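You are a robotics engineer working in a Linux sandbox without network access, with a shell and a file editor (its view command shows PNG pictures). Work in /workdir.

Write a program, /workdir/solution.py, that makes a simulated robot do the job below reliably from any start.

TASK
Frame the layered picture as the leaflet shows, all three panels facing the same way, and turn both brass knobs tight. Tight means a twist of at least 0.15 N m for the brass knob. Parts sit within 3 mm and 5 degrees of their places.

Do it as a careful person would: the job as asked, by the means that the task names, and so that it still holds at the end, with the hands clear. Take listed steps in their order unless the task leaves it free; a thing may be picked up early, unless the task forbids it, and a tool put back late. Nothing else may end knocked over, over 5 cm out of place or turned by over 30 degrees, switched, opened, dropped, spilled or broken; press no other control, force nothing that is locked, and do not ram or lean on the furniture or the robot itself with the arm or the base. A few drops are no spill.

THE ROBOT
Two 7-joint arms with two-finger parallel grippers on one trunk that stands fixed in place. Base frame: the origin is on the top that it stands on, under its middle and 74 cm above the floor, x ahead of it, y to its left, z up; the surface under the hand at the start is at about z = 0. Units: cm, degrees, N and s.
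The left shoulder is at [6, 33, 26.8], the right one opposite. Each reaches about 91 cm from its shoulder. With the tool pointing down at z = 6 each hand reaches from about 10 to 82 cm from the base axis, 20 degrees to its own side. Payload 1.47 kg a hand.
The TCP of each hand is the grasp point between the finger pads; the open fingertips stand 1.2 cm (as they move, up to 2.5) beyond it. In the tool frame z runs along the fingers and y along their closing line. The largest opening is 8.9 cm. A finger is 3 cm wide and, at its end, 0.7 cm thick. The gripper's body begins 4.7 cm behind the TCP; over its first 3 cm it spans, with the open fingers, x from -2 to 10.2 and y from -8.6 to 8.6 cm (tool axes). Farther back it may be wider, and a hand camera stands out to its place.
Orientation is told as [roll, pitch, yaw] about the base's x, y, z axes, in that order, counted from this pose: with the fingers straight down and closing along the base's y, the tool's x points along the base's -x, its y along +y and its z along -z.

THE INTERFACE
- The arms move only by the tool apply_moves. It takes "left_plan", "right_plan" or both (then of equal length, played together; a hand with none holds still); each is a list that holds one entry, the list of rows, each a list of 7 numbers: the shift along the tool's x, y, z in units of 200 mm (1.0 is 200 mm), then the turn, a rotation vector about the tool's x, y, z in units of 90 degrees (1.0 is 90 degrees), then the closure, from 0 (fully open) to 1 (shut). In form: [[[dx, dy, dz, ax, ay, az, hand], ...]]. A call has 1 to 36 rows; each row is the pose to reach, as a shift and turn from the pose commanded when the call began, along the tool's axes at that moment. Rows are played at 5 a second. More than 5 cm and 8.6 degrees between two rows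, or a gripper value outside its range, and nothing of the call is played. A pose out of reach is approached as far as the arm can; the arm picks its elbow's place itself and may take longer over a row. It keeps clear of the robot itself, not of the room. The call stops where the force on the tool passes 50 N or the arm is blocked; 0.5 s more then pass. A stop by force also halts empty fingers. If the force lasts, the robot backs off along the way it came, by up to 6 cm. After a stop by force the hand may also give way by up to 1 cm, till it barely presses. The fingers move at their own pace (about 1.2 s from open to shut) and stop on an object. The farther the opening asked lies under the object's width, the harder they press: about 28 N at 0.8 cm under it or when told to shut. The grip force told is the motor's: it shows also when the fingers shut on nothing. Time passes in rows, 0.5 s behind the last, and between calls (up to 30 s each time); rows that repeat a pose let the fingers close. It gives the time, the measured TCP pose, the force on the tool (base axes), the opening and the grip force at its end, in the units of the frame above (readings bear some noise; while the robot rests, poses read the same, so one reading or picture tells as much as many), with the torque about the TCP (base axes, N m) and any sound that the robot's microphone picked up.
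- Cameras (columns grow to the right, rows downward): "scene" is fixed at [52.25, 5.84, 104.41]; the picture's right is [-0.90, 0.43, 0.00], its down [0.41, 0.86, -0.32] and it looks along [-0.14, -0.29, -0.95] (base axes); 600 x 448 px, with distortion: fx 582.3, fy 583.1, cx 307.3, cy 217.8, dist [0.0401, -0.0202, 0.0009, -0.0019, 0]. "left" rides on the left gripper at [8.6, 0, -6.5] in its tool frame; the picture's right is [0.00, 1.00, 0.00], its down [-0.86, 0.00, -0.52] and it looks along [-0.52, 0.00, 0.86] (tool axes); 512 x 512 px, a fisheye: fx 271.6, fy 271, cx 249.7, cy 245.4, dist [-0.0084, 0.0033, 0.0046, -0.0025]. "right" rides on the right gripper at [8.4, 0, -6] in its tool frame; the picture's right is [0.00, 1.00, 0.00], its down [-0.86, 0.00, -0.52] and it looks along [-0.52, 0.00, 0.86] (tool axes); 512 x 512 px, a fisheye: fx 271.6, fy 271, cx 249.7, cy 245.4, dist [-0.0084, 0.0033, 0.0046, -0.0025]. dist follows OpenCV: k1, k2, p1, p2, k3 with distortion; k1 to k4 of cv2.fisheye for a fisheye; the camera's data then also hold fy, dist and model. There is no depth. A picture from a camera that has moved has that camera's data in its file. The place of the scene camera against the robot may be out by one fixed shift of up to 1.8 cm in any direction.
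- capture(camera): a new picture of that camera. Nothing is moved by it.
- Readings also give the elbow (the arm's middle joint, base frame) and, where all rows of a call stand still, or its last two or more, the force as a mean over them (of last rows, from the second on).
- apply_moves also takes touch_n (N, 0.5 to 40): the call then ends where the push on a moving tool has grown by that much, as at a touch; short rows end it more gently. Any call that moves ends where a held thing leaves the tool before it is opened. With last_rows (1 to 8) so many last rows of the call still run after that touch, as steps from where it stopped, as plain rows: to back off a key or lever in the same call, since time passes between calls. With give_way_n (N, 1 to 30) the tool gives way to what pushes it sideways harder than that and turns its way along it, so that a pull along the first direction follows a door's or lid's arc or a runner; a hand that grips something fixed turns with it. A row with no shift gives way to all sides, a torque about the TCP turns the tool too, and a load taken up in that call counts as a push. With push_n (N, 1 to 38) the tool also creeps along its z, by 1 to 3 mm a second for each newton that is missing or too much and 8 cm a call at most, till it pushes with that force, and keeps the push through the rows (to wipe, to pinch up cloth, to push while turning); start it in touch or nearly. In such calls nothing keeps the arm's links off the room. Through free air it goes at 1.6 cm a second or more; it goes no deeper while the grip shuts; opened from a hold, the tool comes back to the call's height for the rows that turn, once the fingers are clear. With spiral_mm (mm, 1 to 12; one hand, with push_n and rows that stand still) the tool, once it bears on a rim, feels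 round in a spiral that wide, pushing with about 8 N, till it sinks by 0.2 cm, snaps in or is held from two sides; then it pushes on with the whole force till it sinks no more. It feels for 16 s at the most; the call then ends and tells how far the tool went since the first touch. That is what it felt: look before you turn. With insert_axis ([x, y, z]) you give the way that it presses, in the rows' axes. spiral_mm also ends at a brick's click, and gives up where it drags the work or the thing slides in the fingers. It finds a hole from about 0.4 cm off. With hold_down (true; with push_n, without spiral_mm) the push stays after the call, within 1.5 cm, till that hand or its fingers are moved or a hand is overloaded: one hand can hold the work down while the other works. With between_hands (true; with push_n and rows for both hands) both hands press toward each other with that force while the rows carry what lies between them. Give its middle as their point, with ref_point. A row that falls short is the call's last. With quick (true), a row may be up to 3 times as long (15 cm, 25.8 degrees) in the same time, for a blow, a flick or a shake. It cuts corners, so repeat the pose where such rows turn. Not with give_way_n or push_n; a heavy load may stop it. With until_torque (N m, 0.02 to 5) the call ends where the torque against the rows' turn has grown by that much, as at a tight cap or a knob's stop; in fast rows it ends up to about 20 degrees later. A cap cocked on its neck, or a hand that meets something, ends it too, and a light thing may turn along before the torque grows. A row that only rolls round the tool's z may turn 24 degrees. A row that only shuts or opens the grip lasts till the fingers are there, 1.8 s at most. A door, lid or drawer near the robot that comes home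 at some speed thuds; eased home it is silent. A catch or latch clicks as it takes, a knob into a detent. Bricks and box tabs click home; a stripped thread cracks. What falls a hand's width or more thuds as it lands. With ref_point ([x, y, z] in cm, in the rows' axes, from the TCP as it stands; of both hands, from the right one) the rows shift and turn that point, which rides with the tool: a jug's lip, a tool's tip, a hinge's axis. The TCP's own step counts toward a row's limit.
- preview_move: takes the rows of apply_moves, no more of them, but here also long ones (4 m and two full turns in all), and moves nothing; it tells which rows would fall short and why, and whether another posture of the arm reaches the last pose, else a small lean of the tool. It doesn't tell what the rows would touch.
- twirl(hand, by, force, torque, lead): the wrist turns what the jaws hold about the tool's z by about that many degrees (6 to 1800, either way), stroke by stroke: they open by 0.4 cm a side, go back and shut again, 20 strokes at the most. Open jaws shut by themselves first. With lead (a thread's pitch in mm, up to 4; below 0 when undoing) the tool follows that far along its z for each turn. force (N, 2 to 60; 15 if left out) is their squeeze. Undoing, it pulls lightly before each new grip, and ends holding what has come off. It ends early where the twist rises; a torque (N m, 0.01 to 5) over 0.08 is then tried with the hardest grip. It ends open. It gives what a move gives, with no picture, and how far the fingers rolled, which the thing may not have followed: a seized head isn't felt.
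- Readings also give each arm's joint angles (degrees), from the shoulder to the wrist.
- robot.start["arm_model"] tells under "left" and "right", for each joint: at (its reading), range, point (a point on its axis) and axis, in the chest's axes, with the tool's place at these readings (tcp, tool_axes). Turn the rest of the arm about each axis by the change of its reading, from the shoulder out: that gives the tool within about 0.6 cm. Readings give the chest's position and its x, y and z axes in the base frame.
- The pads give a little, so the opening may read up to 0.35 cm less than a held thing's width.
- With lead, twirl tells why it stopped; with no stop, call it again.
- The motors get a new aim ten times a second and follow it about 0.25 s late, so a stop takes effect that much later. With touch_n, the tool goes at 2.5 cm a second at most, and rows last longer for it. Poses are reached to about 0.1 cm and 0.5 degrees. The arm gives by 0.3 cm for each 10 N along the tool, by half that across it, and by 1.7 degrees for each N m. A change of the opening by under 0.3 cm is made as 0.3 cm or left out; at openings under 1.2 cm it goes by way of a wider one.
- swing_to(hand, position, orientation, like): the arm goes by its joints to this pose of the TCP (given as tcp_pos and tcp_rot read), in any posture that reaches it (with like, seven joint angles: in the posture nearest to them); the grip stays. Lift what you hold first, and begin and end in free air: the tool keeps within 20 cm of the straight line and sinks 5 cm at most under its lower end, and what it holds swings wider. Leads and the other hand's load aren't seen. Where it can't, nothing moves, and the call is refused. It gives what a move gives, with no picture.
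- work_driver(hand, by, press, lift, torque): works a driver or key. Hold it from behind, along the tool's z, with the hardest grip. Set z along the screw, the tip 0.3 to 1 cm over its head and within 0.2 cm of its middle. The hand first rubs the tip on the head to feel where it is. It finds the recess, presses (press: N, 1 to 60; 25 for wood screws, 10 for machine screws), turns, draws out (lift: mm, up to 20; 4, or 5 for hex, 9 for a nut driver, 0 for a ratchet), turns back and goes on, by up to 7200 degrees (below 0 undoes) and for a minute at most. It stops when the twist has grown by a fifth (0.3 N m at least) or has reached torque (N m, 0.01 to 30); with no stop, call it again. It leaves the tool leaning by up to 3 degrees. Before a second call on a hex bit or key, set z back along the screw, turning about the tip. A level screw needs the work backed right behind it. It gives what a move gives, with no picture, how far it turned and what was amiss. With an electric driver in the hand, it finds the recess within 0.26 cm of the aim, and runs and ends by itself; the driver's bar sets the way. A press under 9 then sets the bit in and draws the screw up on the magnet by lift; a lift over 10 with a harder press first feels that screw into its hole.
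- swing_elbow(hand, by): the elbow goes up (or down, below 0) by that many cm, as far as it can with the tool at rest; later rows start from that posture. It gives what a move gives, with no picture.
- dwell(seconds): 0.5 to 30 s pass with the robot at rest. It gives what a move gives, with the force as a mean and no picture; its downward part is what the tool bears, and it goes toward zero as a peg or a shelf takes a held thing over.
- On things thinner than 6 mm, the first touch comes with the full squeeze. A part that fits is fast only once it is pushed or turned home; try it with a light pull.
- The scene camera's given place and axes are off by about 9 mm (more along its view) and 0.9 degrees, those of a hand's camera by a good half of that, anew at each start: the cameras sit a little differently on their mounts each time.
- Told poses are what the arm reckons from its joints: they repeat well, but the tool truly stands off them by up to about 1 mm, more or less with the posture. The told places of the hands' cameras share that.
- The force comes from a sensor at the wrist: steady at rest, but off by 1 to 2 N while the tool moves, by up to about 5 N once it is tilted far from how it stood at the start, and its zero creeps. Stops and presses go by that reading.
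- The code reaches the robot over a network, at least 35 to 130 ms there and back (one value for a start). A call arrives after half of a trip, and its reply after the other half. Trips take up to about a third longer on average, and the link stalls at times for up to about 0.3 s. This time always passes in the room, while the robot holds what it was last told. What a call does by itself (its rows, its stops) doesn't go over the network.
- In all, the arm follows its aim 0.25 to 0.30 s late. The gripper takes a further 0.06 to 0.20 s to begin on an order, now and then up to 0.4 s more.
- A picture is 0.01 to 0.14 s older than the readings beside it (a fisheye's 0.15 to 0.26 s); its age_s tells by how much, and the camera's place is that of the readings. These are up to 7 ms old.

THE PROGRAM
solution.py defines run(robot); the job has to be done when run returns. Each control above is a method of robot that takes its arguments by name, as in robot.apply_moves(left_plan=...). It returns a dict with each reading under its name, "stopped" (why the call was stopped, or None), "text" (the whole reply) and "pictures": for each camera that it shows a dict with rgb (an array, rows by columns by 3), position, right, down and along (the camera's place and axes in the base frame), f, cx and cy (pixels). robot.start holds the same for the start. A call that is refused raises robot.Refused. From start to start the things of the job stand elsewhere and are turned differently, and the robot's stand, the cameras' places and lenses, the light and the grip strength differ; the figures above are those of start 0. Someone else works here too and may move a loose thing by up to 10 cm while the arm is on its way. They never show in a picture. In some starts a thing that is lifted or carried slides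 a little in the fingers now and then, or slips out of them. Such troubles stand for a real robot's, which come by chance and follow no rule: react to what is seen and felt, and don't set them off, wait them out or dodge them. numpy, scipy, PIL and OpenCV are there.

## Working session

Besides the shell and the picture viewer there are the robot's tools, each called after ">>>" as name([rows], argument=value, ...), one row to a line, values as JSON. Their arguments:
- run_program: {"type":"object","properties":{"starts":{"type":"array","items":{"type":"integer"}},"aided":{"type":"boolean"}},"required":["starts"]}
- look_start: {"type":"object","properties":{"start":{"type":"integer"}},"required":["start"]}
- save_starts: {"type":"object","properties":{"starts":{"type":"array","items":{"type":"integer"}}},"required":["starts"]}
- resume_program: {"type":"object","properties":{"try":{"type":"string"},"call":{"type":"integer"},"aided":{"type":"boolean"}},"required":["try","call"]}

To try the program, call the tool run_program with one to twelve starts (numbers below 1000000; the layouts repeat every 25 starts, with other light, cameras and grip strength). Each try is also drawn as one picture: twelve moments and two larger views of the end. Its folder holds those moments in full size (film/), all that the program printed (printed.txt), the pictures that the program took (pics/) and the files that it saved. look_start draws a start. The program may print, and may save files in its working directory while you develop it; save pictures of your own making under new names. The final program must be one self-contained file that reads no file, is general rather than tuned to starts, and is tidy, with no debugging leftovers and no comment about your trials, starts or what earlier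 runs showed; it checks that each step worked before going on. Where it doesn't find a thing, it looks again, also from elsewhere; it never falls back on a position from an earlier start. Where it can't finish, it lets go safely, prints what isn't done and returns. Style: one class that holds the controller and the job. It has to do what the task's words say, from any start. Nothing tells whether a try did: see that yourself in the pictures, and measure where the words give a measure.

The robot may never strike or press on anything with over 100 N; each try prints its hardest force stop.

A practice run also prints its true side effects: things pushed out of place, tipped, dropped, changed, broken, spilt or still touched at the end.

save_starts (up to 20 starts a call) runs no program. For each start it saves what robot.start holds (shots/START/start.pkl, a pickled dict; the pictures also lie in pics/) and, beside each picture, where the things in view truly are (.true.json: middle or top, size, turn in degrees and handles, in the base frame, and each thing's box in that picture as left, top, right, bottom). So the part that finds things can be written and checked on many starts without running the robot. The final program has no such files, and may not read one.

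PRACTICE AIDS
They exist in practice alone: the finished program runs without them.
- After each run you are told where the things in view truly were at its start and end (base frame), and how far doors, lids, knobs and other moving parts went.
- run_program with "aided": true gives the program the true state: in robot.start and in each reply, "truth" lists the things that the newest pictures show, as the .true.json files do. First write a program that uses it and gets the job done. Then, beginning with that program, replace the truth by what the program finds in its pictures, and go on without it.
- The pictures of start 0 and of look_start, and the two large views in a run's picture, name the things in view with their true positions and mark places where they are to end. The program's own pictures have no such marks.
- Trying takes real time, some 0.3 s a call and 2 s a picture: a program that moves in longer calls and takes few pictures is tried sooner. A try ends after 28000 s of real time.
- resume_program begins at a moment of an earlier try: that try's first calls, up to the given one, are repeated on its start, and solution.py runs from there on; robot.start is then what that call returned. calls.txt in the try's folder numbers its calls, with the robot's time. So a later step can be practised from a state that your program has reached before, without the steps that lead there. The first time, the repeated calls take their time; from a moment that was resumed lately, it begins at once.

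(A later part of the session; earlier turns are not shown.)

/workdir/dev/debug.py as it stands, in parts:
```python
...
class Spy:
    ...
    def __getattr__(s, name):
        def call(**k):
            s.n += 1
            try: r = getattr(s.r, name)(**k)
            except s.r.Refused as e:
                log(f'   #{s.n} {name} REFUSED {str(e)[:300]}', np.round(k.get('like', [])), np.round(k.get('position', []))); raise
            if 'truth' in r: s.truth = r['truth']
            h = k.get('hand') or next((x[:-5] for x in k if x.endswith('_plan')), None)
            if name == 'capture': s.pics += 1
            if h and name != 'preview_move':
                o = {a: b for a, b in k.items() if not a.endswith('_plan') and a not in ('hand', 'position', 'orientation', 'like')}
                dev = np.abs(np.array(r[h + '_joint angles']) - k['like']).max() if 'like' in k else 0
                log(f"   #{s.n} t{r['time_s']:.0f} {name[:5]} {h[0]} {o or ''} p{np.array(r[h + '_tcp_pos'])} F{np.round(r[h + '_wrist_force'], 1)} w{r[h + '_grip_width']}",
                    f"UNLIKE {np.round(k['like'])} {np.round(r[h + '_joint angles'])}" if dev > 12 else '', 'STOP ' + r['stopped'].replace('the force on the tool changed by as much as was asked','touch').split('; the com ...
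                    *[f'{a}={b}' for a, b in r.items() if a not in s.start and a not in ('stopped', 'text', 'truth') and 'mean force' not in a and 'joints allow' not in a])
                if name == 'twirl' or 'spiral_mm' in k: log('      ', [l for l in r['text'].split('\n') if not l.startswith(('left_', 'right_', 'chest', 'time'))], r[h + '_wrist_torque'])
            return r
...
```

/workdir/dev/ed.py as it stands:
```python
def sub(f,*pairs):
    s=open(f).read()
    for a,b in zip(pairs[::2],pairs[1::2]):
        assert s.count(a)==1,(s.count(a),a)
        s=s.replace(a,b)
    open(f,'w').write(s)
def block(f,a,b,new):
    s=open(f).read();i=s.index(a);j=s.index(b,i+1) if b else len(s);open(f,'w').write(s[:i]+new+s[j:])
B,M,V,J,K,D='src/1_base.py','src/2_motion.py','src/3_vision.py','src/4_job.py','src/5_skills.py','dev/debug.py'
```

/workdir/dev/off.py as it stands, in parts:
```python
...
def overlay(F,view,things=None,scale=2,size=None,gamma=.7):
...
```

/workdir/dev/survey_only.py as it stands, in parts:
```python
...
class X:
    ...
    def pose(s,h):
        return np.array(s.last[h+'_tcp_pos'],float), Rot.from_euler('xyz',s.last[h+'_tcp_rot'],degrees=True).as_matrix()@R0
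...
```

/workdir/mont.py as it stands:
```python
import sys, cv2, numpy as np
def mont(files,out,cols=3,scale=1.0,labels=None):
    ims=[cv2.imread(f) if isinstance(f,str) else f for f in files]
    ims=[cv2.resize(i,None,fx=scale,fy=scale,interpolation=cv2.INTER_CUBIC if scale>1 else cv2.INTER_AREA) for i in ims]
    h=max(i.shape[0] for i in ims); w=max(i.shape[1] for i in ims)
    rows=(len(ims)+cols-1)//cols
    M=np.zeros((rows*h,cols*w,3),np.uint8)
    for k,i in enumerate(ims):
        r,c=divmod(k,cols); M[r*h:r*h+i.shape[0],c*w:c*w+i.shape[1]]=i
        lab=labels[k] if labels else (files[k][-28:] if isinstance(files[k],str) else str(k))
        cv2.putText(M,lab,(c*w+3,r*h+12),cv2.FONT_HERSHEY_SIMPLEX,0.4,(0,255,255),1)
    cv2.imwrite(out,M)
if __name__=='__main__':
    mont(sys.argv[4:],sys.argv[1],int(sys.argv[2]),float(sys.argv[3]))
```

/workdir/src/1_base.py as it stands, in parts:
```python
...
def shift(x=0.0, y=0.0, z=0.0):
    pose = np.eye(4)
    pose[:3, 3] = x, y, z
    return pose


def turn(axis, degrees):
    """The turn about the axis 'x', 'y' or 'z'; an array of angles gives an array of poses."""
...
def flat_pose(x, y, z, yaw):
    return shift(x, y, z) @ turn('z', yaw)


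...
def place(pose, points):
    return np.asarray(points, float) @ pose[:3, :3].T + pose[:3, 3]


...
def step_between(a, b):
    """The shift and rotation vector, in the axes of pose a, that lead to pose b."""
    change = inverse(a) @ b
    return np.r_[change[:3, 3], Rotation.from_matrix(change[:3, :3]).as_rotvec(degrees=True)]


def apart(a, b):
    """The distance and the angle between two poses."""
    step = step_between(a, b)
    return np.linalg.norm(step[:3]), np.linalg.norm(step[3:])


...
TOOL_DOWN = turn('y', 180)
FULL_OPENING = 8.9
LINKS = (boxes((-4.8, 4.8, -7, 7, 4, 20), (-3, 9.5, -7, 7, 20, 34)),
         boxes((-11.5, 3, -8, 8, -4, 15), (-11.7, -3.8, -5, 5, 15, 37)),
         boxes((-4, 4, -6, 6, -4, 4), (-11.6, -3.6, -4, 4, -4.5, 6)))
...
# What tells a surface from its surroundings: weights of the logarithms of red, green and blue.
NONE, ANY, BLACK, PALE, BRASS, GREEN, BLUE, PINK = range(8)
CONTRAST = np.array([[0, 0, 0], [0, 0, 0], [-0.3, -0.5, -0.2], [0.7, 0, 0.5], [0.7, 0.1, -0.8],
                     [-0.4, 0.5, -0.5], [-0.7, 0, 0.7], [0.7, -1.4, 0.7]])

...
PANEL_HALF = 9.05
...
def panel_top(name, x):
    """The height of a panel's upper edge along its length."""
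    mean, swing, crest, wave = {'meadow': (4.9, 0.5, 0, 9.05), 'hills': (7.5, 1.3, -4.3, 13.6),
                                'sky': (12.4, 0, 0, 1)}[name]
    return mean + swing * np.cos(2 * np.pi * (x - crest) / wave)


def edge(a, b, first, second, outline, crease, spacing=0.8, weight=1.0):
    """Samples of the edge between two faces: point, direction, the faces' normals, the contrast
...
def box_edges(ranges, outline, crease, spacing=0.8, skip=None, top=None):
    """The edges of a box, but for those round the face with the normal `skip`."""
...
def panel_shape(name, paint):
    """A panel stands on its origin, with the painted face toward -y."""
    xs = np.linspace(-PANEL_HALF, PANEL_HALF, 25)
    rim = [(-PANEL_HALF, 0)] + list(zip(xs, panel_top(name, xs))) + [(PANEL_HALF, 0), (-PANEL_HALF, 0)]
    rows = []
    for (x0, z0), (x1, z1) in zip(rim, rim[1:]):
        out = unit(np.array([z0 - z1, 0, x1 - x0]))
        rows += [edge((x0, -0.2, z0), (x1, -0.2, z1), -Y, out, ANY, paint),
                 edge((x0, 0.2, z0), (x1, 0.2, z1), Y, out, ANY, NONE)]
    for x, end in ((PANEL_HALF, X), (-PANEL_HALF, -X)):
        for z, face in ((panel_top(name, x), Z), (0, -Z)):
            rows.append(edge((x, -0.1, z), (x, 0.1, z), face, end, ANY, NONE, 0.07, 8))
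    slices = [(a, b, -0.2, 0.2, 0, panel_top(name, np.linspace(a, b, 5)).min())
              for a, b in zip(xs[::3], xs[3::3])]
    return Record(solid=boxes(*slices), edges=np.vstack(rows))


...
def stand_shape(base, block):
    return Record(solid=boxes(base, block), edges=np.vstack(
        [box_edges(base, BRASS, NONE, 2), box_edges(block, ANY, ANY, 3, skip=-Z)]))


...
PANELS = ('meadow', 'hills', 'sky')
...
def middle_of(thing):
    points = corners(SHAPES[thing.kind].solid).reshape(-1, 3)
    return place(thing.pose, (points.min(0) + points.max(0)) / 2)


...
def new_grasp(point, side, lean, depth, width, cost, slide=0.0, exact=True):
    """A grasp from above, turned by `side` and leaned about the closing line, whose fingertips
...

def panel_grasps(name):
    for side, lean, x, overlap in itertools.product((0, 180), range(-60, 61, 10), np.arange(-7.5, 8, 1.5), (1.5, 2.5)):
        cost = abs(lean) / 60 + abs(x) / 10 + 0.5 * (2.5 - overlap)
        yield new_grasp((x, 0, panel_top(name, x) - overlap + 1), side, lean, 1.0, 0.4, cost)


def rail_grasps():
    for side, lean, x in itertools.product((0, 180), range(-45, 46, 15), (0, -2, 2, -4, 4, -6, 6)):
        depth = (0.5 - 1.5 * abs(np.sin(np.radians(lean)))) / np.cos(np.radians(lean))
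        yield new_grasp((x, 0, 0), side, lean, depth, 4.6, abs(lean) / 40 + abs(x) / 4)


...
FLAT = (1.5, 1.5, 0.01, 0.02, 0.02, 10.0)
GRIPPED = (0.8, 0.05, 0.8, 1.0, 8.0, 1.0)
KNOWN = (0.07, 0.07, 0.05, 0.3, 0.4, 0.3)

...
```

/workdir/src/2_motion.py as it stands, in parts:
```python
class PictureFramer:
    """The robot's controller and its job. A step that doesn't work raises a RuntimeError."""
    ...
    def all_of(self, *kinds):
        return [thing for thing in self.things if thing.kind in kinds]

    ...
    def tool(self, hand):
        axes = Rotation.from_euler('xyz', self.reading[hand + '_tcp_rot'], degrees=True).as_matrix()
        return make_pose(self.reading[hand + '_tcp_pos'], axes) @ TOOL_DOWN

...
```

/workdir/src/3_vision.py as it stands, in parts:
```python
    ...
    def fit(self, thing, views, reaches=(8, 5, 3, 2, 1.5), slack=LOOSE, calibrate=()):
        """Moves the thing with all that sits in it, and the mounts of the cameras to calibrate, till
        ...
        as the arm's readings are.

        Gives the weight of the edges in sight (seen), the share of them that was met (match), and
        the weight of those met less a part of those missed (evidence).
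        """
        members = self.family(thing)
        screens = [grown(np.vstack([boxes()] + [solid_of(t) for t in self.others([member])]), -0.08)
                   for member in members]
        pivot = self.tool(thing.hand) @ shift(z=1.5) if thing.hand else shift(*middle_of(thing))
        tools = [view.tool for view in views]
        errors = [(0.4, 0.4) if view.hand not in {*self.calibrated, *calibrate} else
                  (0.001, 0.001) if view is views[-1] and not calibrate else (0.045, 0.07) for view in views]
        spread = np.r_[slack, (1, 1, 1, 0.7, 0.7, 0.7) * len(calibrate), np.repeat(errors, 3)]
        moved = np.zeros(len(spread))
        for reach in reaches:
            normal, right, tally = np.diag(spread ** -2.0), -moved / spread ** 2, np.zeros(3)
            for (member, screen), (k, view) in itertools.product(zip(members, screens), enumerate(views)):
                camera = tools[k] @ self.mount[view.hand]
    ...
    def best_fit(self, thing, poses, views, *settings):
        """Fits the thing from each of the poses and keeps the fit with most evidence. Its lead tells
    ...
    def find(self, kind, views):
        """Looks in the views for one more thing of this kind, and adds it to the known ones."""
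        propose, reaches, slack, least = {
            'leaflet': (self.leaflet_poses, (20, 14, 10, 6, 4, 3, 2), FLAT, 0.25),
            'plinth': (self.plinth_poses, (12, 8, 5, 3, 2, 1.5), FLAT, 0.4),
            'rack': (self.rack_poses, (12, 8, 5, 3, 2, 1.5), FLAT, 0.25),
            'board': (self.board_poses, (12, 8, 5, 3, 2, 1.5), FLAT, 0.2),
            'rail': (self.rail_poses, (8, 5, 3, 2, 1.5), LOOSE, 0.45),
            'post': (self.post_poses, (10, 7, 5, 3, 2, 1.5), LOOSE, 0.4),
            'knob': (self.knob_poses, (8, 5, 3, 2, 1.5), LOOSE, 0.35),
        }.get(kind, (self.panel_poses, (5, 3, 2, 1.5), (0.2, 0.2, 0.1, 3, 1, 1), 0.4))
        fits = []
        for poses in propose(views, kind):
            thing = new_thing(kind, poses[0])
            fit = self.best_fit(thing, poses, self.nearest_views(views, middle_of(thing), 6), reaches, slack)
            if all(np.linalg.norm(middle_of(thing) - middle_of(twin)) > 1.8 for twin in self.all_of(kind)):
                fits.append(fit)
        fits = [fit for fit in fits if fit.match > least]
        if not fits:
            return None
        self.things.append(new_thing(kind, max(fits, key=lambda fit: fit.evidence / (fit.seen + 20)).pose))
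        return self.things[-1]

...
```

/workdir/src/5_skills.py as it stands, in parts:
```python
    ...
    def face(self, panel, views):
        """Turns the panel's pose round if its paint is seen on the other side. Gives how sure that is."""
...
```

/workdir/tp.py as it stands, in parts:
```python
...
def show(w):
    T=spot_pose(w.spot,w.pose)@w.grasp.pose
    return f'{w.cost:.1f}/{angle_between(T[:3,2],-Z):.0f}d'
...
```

```bash
cd /workdir; grep -vE "swing . +p|apply . +p" runs/012_start7/log.txt | cut -c1-330 | head -120
```

```text
#144 INSTALL meadow t206
 #156 examine meadow True m0.68 lead0.0 [ 63.12 -43.4    3.07] err[-0.18 -0.2  -0.63] tilt 1.8/0
 #156 pick meadow right cost2.5 lean12 [ -10.   36.   -3.   81.    8.   73. -119.] grasp [-0.25  0.    6.34] [ 0.17 -0.   -0.98]
  #161 refresh meadow True m0.68 seen58 [ 0.53 -0.27 -0.01  0.   -0.    0.07] err[-0.05  0.38 -0.63] tilt 1.8/0
   #163 t230 apply r {'touch_n': 5} p[ 63.54 -42.97   6.94] F[0.1 0.5 0.3] w1.27  
   #166 t234 apply r {'touch_n': 12} p[ 64.12 -42.83   9.13] F[ 0.  -0.1  0.3] w0.41  
 #167 put meadow final=True cost1.7 lean10 [ -7. -36.  16. 144.  11.  61.  -8.]
  #172 refresh meadow True m0.54 seen52 [ 0.    0.06  0.    0.27 -0.02 -0.12] err[ 0.34 -0.04 -0.44] tilt 0.2/1
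  #172 refresh plinth True m0.80 seen63 [-0.01  0.13 -0.    0.   -0.    0.1 ] err[-0.12  0.01  0.01] tilt 0.0/0
  #175 refresh meadow True m0.53 seen51 [ 0.1   0.01  0.02  0.03 -0.09 -0.05] err[ 0.43  0.05 -0.41] tilt 0.4/1
  #175 refresh plinth True m0.78 seen67 [-0.   -0.   -0.    0.01  0.   -0.06] err[-0.12  0.01  0.01] tilt 0.0/0
   #178 t250 apply r {'touch_n': 3} p[ 39.55 -25.96  21.55] F[0.3 0.3 0.3] w0.41  STOP stopped in row 6 (right hand): touch stopped in row 6 (right hand)=the force on the tool changed by as much as was asked; the commanded pose now lies on the row's line, as far along as the tool got
   #181 t253 apply r {'touch_n': 3} p[ 39.53 -25.94  21.34] F[0.7 0.6 0.2] w0.41  STOP stopped in row 8 (right hand): touch stopped in row 8 (right hand)=the force on the tool changed by as much as was asked; the commanded pose now lies on the row's line, as far along as the tool got
   #184 t258 apply r {'touch_n': 3} p[ 39.52 -25.91  21.25] F[ 0.5 -0.2  1.4] w0.41  STOP stopped in row 9 (right hand): touch stopped in row 9 (right hand)=the force on the tool changed by as much as was asked; the commanded pose now lies on the row's line, as far along as the tool got
   #187 t262 apply r {'touch_n': 3} p[ 39.52 -25.81  21.22] F[0.  0.3 0.8] w0.41  STOP stopped in row 9 (right hand): touch stopped in row 9 (right hand)=the force on the tool changed by as much as was asked; the commanded pose now lies on the row's line, as far along as the tool got
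   #190 t266 apply r {'touch_n': 3} p[ 39.5  -26.12  21.16] F[0.6 0.4 1.2] w0.41  STOP stopped in row 9 (right hand): touch stopped in row 9 (right hand)=the force on the tool changed by as much as was asked; the commanded pose now lies on the row's line, as far along as the tool got
   #193 t271 apply r {'touch_n': 3} p[ 39.7  -25.97  21.07] F[0.4 0.5 0.4] w0.41  STOP stopped in row 9 (right hand): touch stopped in row 9 (right hand)=the force on the tool changed by as much as was asked; the commanded pose now lies on the row's line, as far along as the tool got
   #196 t276 apply r {'touch_n': 3} p[ 39.39 -25.99  21.05] F[0.8 0.  1.8] w0.41  STOP stopped in row 10 (right hand): touch stopped in row 10 (right hand)=the force on the tool changed by as much as was asked; the commanded pose now lies on the row's line, as far along as the tool got
   #199 t280 apply r {'touch_n': 3} p[ 39.62 -25.83  21.06] F[0.6 0.2 1. ] w0.41  STOP stopped in row 9 (right hand): touch stopped in row 9 (right hand)=the force on the tool changed by as much as was asked; the commanded pose now lies on the row's line, as far along as the tool got
   #202 t284 apply r {'touch_n': 3} p[ 39.49 -26.21  21.01] F[0.6 0.3 2.2] w0.41  
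   #203 t289 apply r {'touch_n': 8} p[ 39.56 -26.05  13.07] F[1.7 0.3 1.2] w0.41  STOP stopped in row 18 (right hand): touch stopped in row 18 (right hand)=the force on the tool changed by as much as was asked; the commanded pose now lies on the row's line, as far along as the tool got
   #204 t290 apply r {'touch_n': 4} p[ 39.56 -26.04  13.07] F[1.6 0.2 1.2] w0.41  STOP stopped in row 4 (right hand): touch stopped in row 4 (right hand)=the force on the tool changed by as much as was asked; the commanded pose now lies on the row's line, as far along as the tool got
 #212 examine meadow False m0.23 lead0.0 [ 39.51 -26.06   8.99] err[-0.39 -0.06 -0.01] tilt 0.9/25
Traceback (most recent call last):
  File "solution.py", line 1528, in run
    F.run()
    ~~~~~^^
  File "solution.py", line 1455, in run
    self.install(kind)
    ~~~~~~~~~~~~^^^^^^
  File "solution.py", line 1517, in install
    log(f"#{s.robot.n} INSTALL {kind} t{s.reading['time_s']:.0f}"); return super().install(kind)
                                                                           ~~~~~~~~~~~~~~~^^^^^^
  File "solution.py", line 1441, in install
    raise RuntimeError(f'the {kind} is not there')
RuntimeError: the meadow is not there
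```

```bash
cd /workdir && cat >> dev/off.py <<'E'
def load(run,n):
    st,v=pickle.load(open(glob.glob(f'/workdir/runs/{run}*/st/v{n}.pkl')[0],'rb'));F=PictureFramer(Dummy);F.__dict__.update(st);return F,v
def views(run): return sorted(int(os.path.basename(f)[1:-4]) for f in glob.glob(f'/workdir/runs/{run}*/st/v*.pkl'))
E
cat > show.py <<'E'
exec(open('dev/off.py').read())
# show.py run kind scale n...
run,kind,scale=sys.argv[1:4];out=[];ns=[int(a) for a in sys.argv[4:]] or views(run)
for n in ns:
    F,v=load(run,n);th=F.all_of(*kind.split(','))
    th.sort(key=lambda t:np.linalg.norm(middle_of(t)-v.tool[:3,3]))
    out.append(overlay(F,v,th or None,float(scale),(460,400) if th else None))
mont(out,'v/a.png',3 if th or float(scale)<1.1 else 2,1,[str(n) for n in ns])
E
python3 -c "
exec(open('dev/off.py').read());print(views('012'))"; python3 show.py 012 all 1.35 $(python3 -c "
exec(open('dev/off.py').read());v=views('012');print(*v[:3],v[4])")
```

```text
[147, 151, 156, 161, 172, 175, 209, 212]
```

View /workdir/v/a.png

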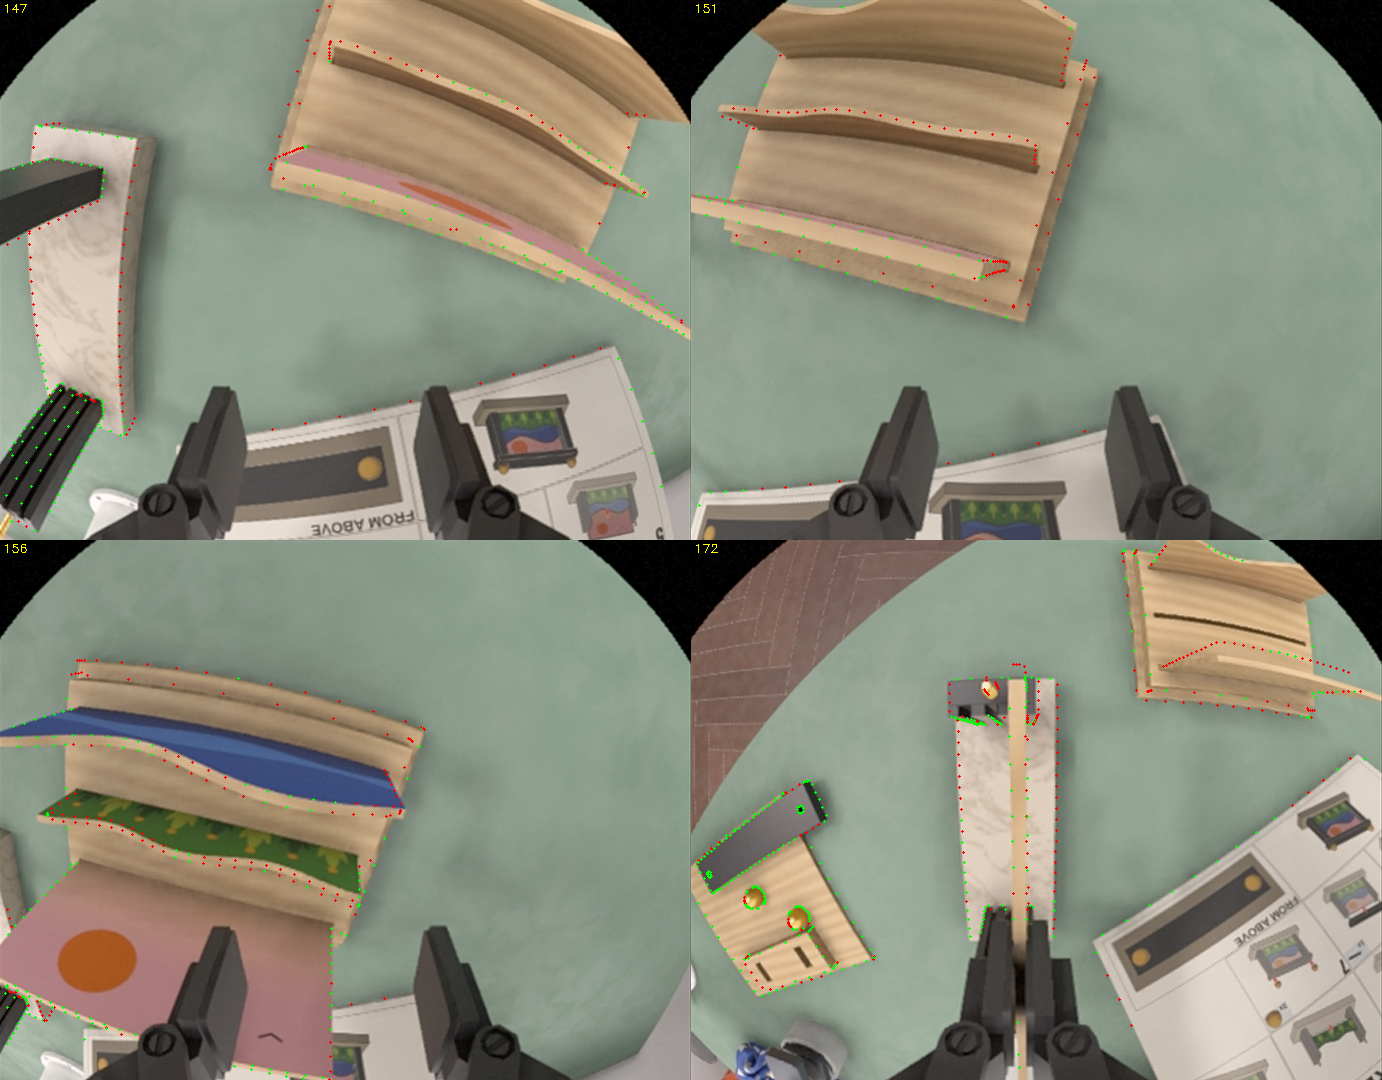

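```bash
cd /workdir && python3 - <<'E'
exec(open('/workdir/dev/ed.py').read())
sub(B,"NONE, ANY, BLACK, PALE, BRASS, GREEN, BLUE, PINK = range(8)","NONE, ANY, BLACK, PALE, BRASS, WOOD, GREEN, BLUE, PINK = range(9)",
"                     [-0.4, 0.5, -0.5]","                     [1.0, 0.3, -0.7], [-0.6, 0.4, -0.5]",
"""        rows += [edge((x0, -0.2, z0), (x1, -0.2, z1), -Y, out, ANY, paint),
                 edge((x0, 0.2, z0), (x1, 0.2, z1), Y, out, ANY, NONE)]""",
"""        rows += [edge((x0, -0.2, z0), (x1, -0.2, z1), -Y, out, ANY, paint),
                 edge((x0, 0.2, z0), (x1, 0.2, z1), Y, out, WOOD, BLACK if out[2] > 0.5 else NONE)]
        if out[2] > 0.5:
            rows[-2][:, 12] = WOOD""",
"face, end, ANY, NONE, 0.07, 8))","face, end, WOOD, PALE, 0.07, 12))",
"[box_edges(base, BRASS, NONE, 2), box_edges(block, ANY, ANY, 3, skip=-Z)]","[box_edges(base, BRASS, NONE, 1.5, top=PALE), box_edges(block, NONE, NONE, 1.5, -Z, PALE)]")
block(B,"def panel_grasps","def rail_grasps",'''def panel_grasps(name):
    """A panel's pose in the fingers can be seen only if the camera looks at its end from outside."""
    for side, lean, x, overlap in itertools.product((0, 180), range(-50, 51, 10), np.arange(-6, 6.1, 0.75), (1.5, 2.7)):
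        cost = abs(lean) / 40 + abs(x) / 4 + 0.8 * (2.7 - overlap)
        grasp = new_grasp((x, 0, panel_top(name, x) - overlap + 1), side, lean, 1.0, 0.4, cost)
        grasp.exact = abs(place(grasp.pose, HAND_CAMERA)[0]) > PANEL_HALF + 1.5
        yield grasp


''')
sub(B,"FULL_OPENING = 8.9\n","FULL_OPENING = 8.9\nHAND_CAMERA = (8.6, 0, -6.7)\n")
sub(B,"-Y, out, ANY, paint),","-Y, out, WOOD if out[2] > 0.5 else ANY, paint),","""        if out[2] > 0.5:
            rows[-2][:, 12] = WOOD
""","")
sub(B,"KNOWN = (","SLOTTED = (0.08, 0.04, 0.01, 1.5, 0.03, 0.2)\nKNOWN = (")
sub(V,"        pivot = self.tool(thing.hand) @ shift(z=1.5) if thing.hand else shift(*middle_of(thing))\n",
"""        pivot = (self.tool(thing.hand) @ shift(z=1.5) if thing.hand else
                 thing.pose if slack is SLOTTED else shift(*middle_of(thing)))
""","(0.2, 0.2, 0.1, 3, 1, 1), 0.4))","SLOTTED, 0.35))")
sub(D,"and 'joints allow' not in a]","and 'joints allow' not in a and not a.startswith('stopped')]")
E
cat > t2.py <<'E'
exec(open('dev/off.py').read())
for run,ns in (('012',(147,151,156)),('009_start0',views('009_start0')[-2:]),('009_start16',views('009_start16')[-3:-1])):
    V=[load(run,n)[1] for n in ns];F=load(run,ns[0])[0]
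    r,=F.all_of('rack')
    for p in F.all_of(*PANELS): p.base=r; F.face(p,V)
    print(F.fit(r,V,slack=FLAT).match,r.pose[:3,3],np.degrees(np.arctan2(r.pose[1,0],r.pose[0,0])))
    for p in F.all_of(*PANELS):
        slot=min((r.pose@flat_pose(0,k*5.25,1,y) for k in(-1,0,1) for y in(0,180)),key=lambda s:sum(apart(s,p.pose)))
        f=F.best_fit(p,slot@turn('x',np.array([0,-3,3])),V,(4,3,2,1.5),SLOTTED);print(p.kind,round(f.match,2),step_between(slot,p.pose),round(F.face(p,V),1),end=' loose ')
        f=F.fit(p,V,(3,2,1.5));print(round(f.match,2),step_between(slot,p.pose))
E
python3 t2.py
```

```text
0.5046790350677309 [ 63.33 -43.24   0.01] 103.49687596894483
sky 0.68 [-0.03  0.02  0.02 -0.16 -0.01  0.15] 6.7 loose 0.7 [-0.01  0.01  0.07  0.03 -0.13  0.15]
hills 0.71 [-0.05  0.06  0.01 -0.47  0.    0.  ] 9.6 loose 0.74 [-0.06  0.11  0.09  0.1   0.28  0.1 ]
meadow 0.67 [-0.01  0.03  0.01 -0.72 -0.01  0.15] 12.2 loose 0.69 [ 0.    0.03  0.1  -0.15 -0.19  0.16]
0.503173712977333 [ 59.16 -37.08  -0.01] 115.07839255081761
sky 0.71 [ 0.03  0.    0.   -0.19 -0.    0.12] 19.3 loose 0.71 [ 0.04  0.01  0.02 -0.1  -0.06  0.12]
hills 0.74 [ 0.03  0.07  0.01 -0.49 -0.01  0.07] 12.7 loose 0.77 [ 0.04  0.12  0.05  0.1  -0.1   0.01]
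meadow 0.66 [ 0.03  0.02  0.   -1.13 -0.01  0.13] 10.2 loose 0.67 [ 0.05  0.03  0.04 -0.65 -0.16  0.06]
0.6158611820796664 [ 17.09 -23.29   0.01] 139.01368203184458
sky 0.68 [ 0.   -0.05  0.   -0.02  0.    0.06] 2.4 loose 0.68 [-0.01 -0.07  0.   -0.1   0.02  0.06]
hills 0.72 [0.01 0.   0.   0.16 0.   0.35] 8.5 loose 0.73 [-0.02  0.03  0.04  0.17  0.07  0.38]
meadow 0.76 [-0.01 -0.    0.    0.21 -0.    0.11] 4.8 loose 0.77 [-0.04  0.02  0.05  0.27  0.09  0.06]
```

```bash
cd /workdir && ls && cat build.sh && cat dev/ed.py && wc -l src/* dev/*
```

```text
build.sh
dev
mont.py
pics
runs
shots
show.py
solution.py
src
start0
t.py
t2.py
tab.py
tp.py
v
#!/bin/bash
# build.sh final | dev [try call] [experiment file]
cd /workdir; cat src/[1-9]*.py > solution.py
if [ "$1" != final ]; then cat dev/debug.py >> solution.py; fi
if [ -n "$2" ]; then sed -i "s/^RESUME = None/RESUME = ('$2', $3)/" solution.py; fi
if [ -n "$4" ]; then cat $4 >> solution.py; fi
python3 -c "import solution" && rm -rf __pycache__
def sub(f,*pairs):
    s=open(f).read()
    for a,b in zip(pairs[::2],pairs[1::2]):
        assert s.count(a)==1,(s.count(a),a)
        s=s.replace(a,b)
    open(f,'w').write(s)
def block(f,a,b,new):
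    s=open(f).read();i=s.index(a);j=s.index(b,i+1) if b else len(s);open(f,'w').write(s[:i]+new+s[j:])
B,M,V,J,K,D='src/1_base.py','src/2_motion.py','src/3_vision.py','src/4_job.py','src/5_skills.py','dev/debug.py'
   630 src/1_base.py
   272 src/2_motion.py
   308 src/3_vision.py
    98 src/4_job.py
   157 src/5_skills.py
    35 dev/ba.py
    71 dev/debug.py
    17 dev/e1.py
     9 dev/ed.py
   112 dev/meas.py
    30 dev/off.py
   108 dev/survey_only.py
    88 dev/x0.py
  1935 total
```

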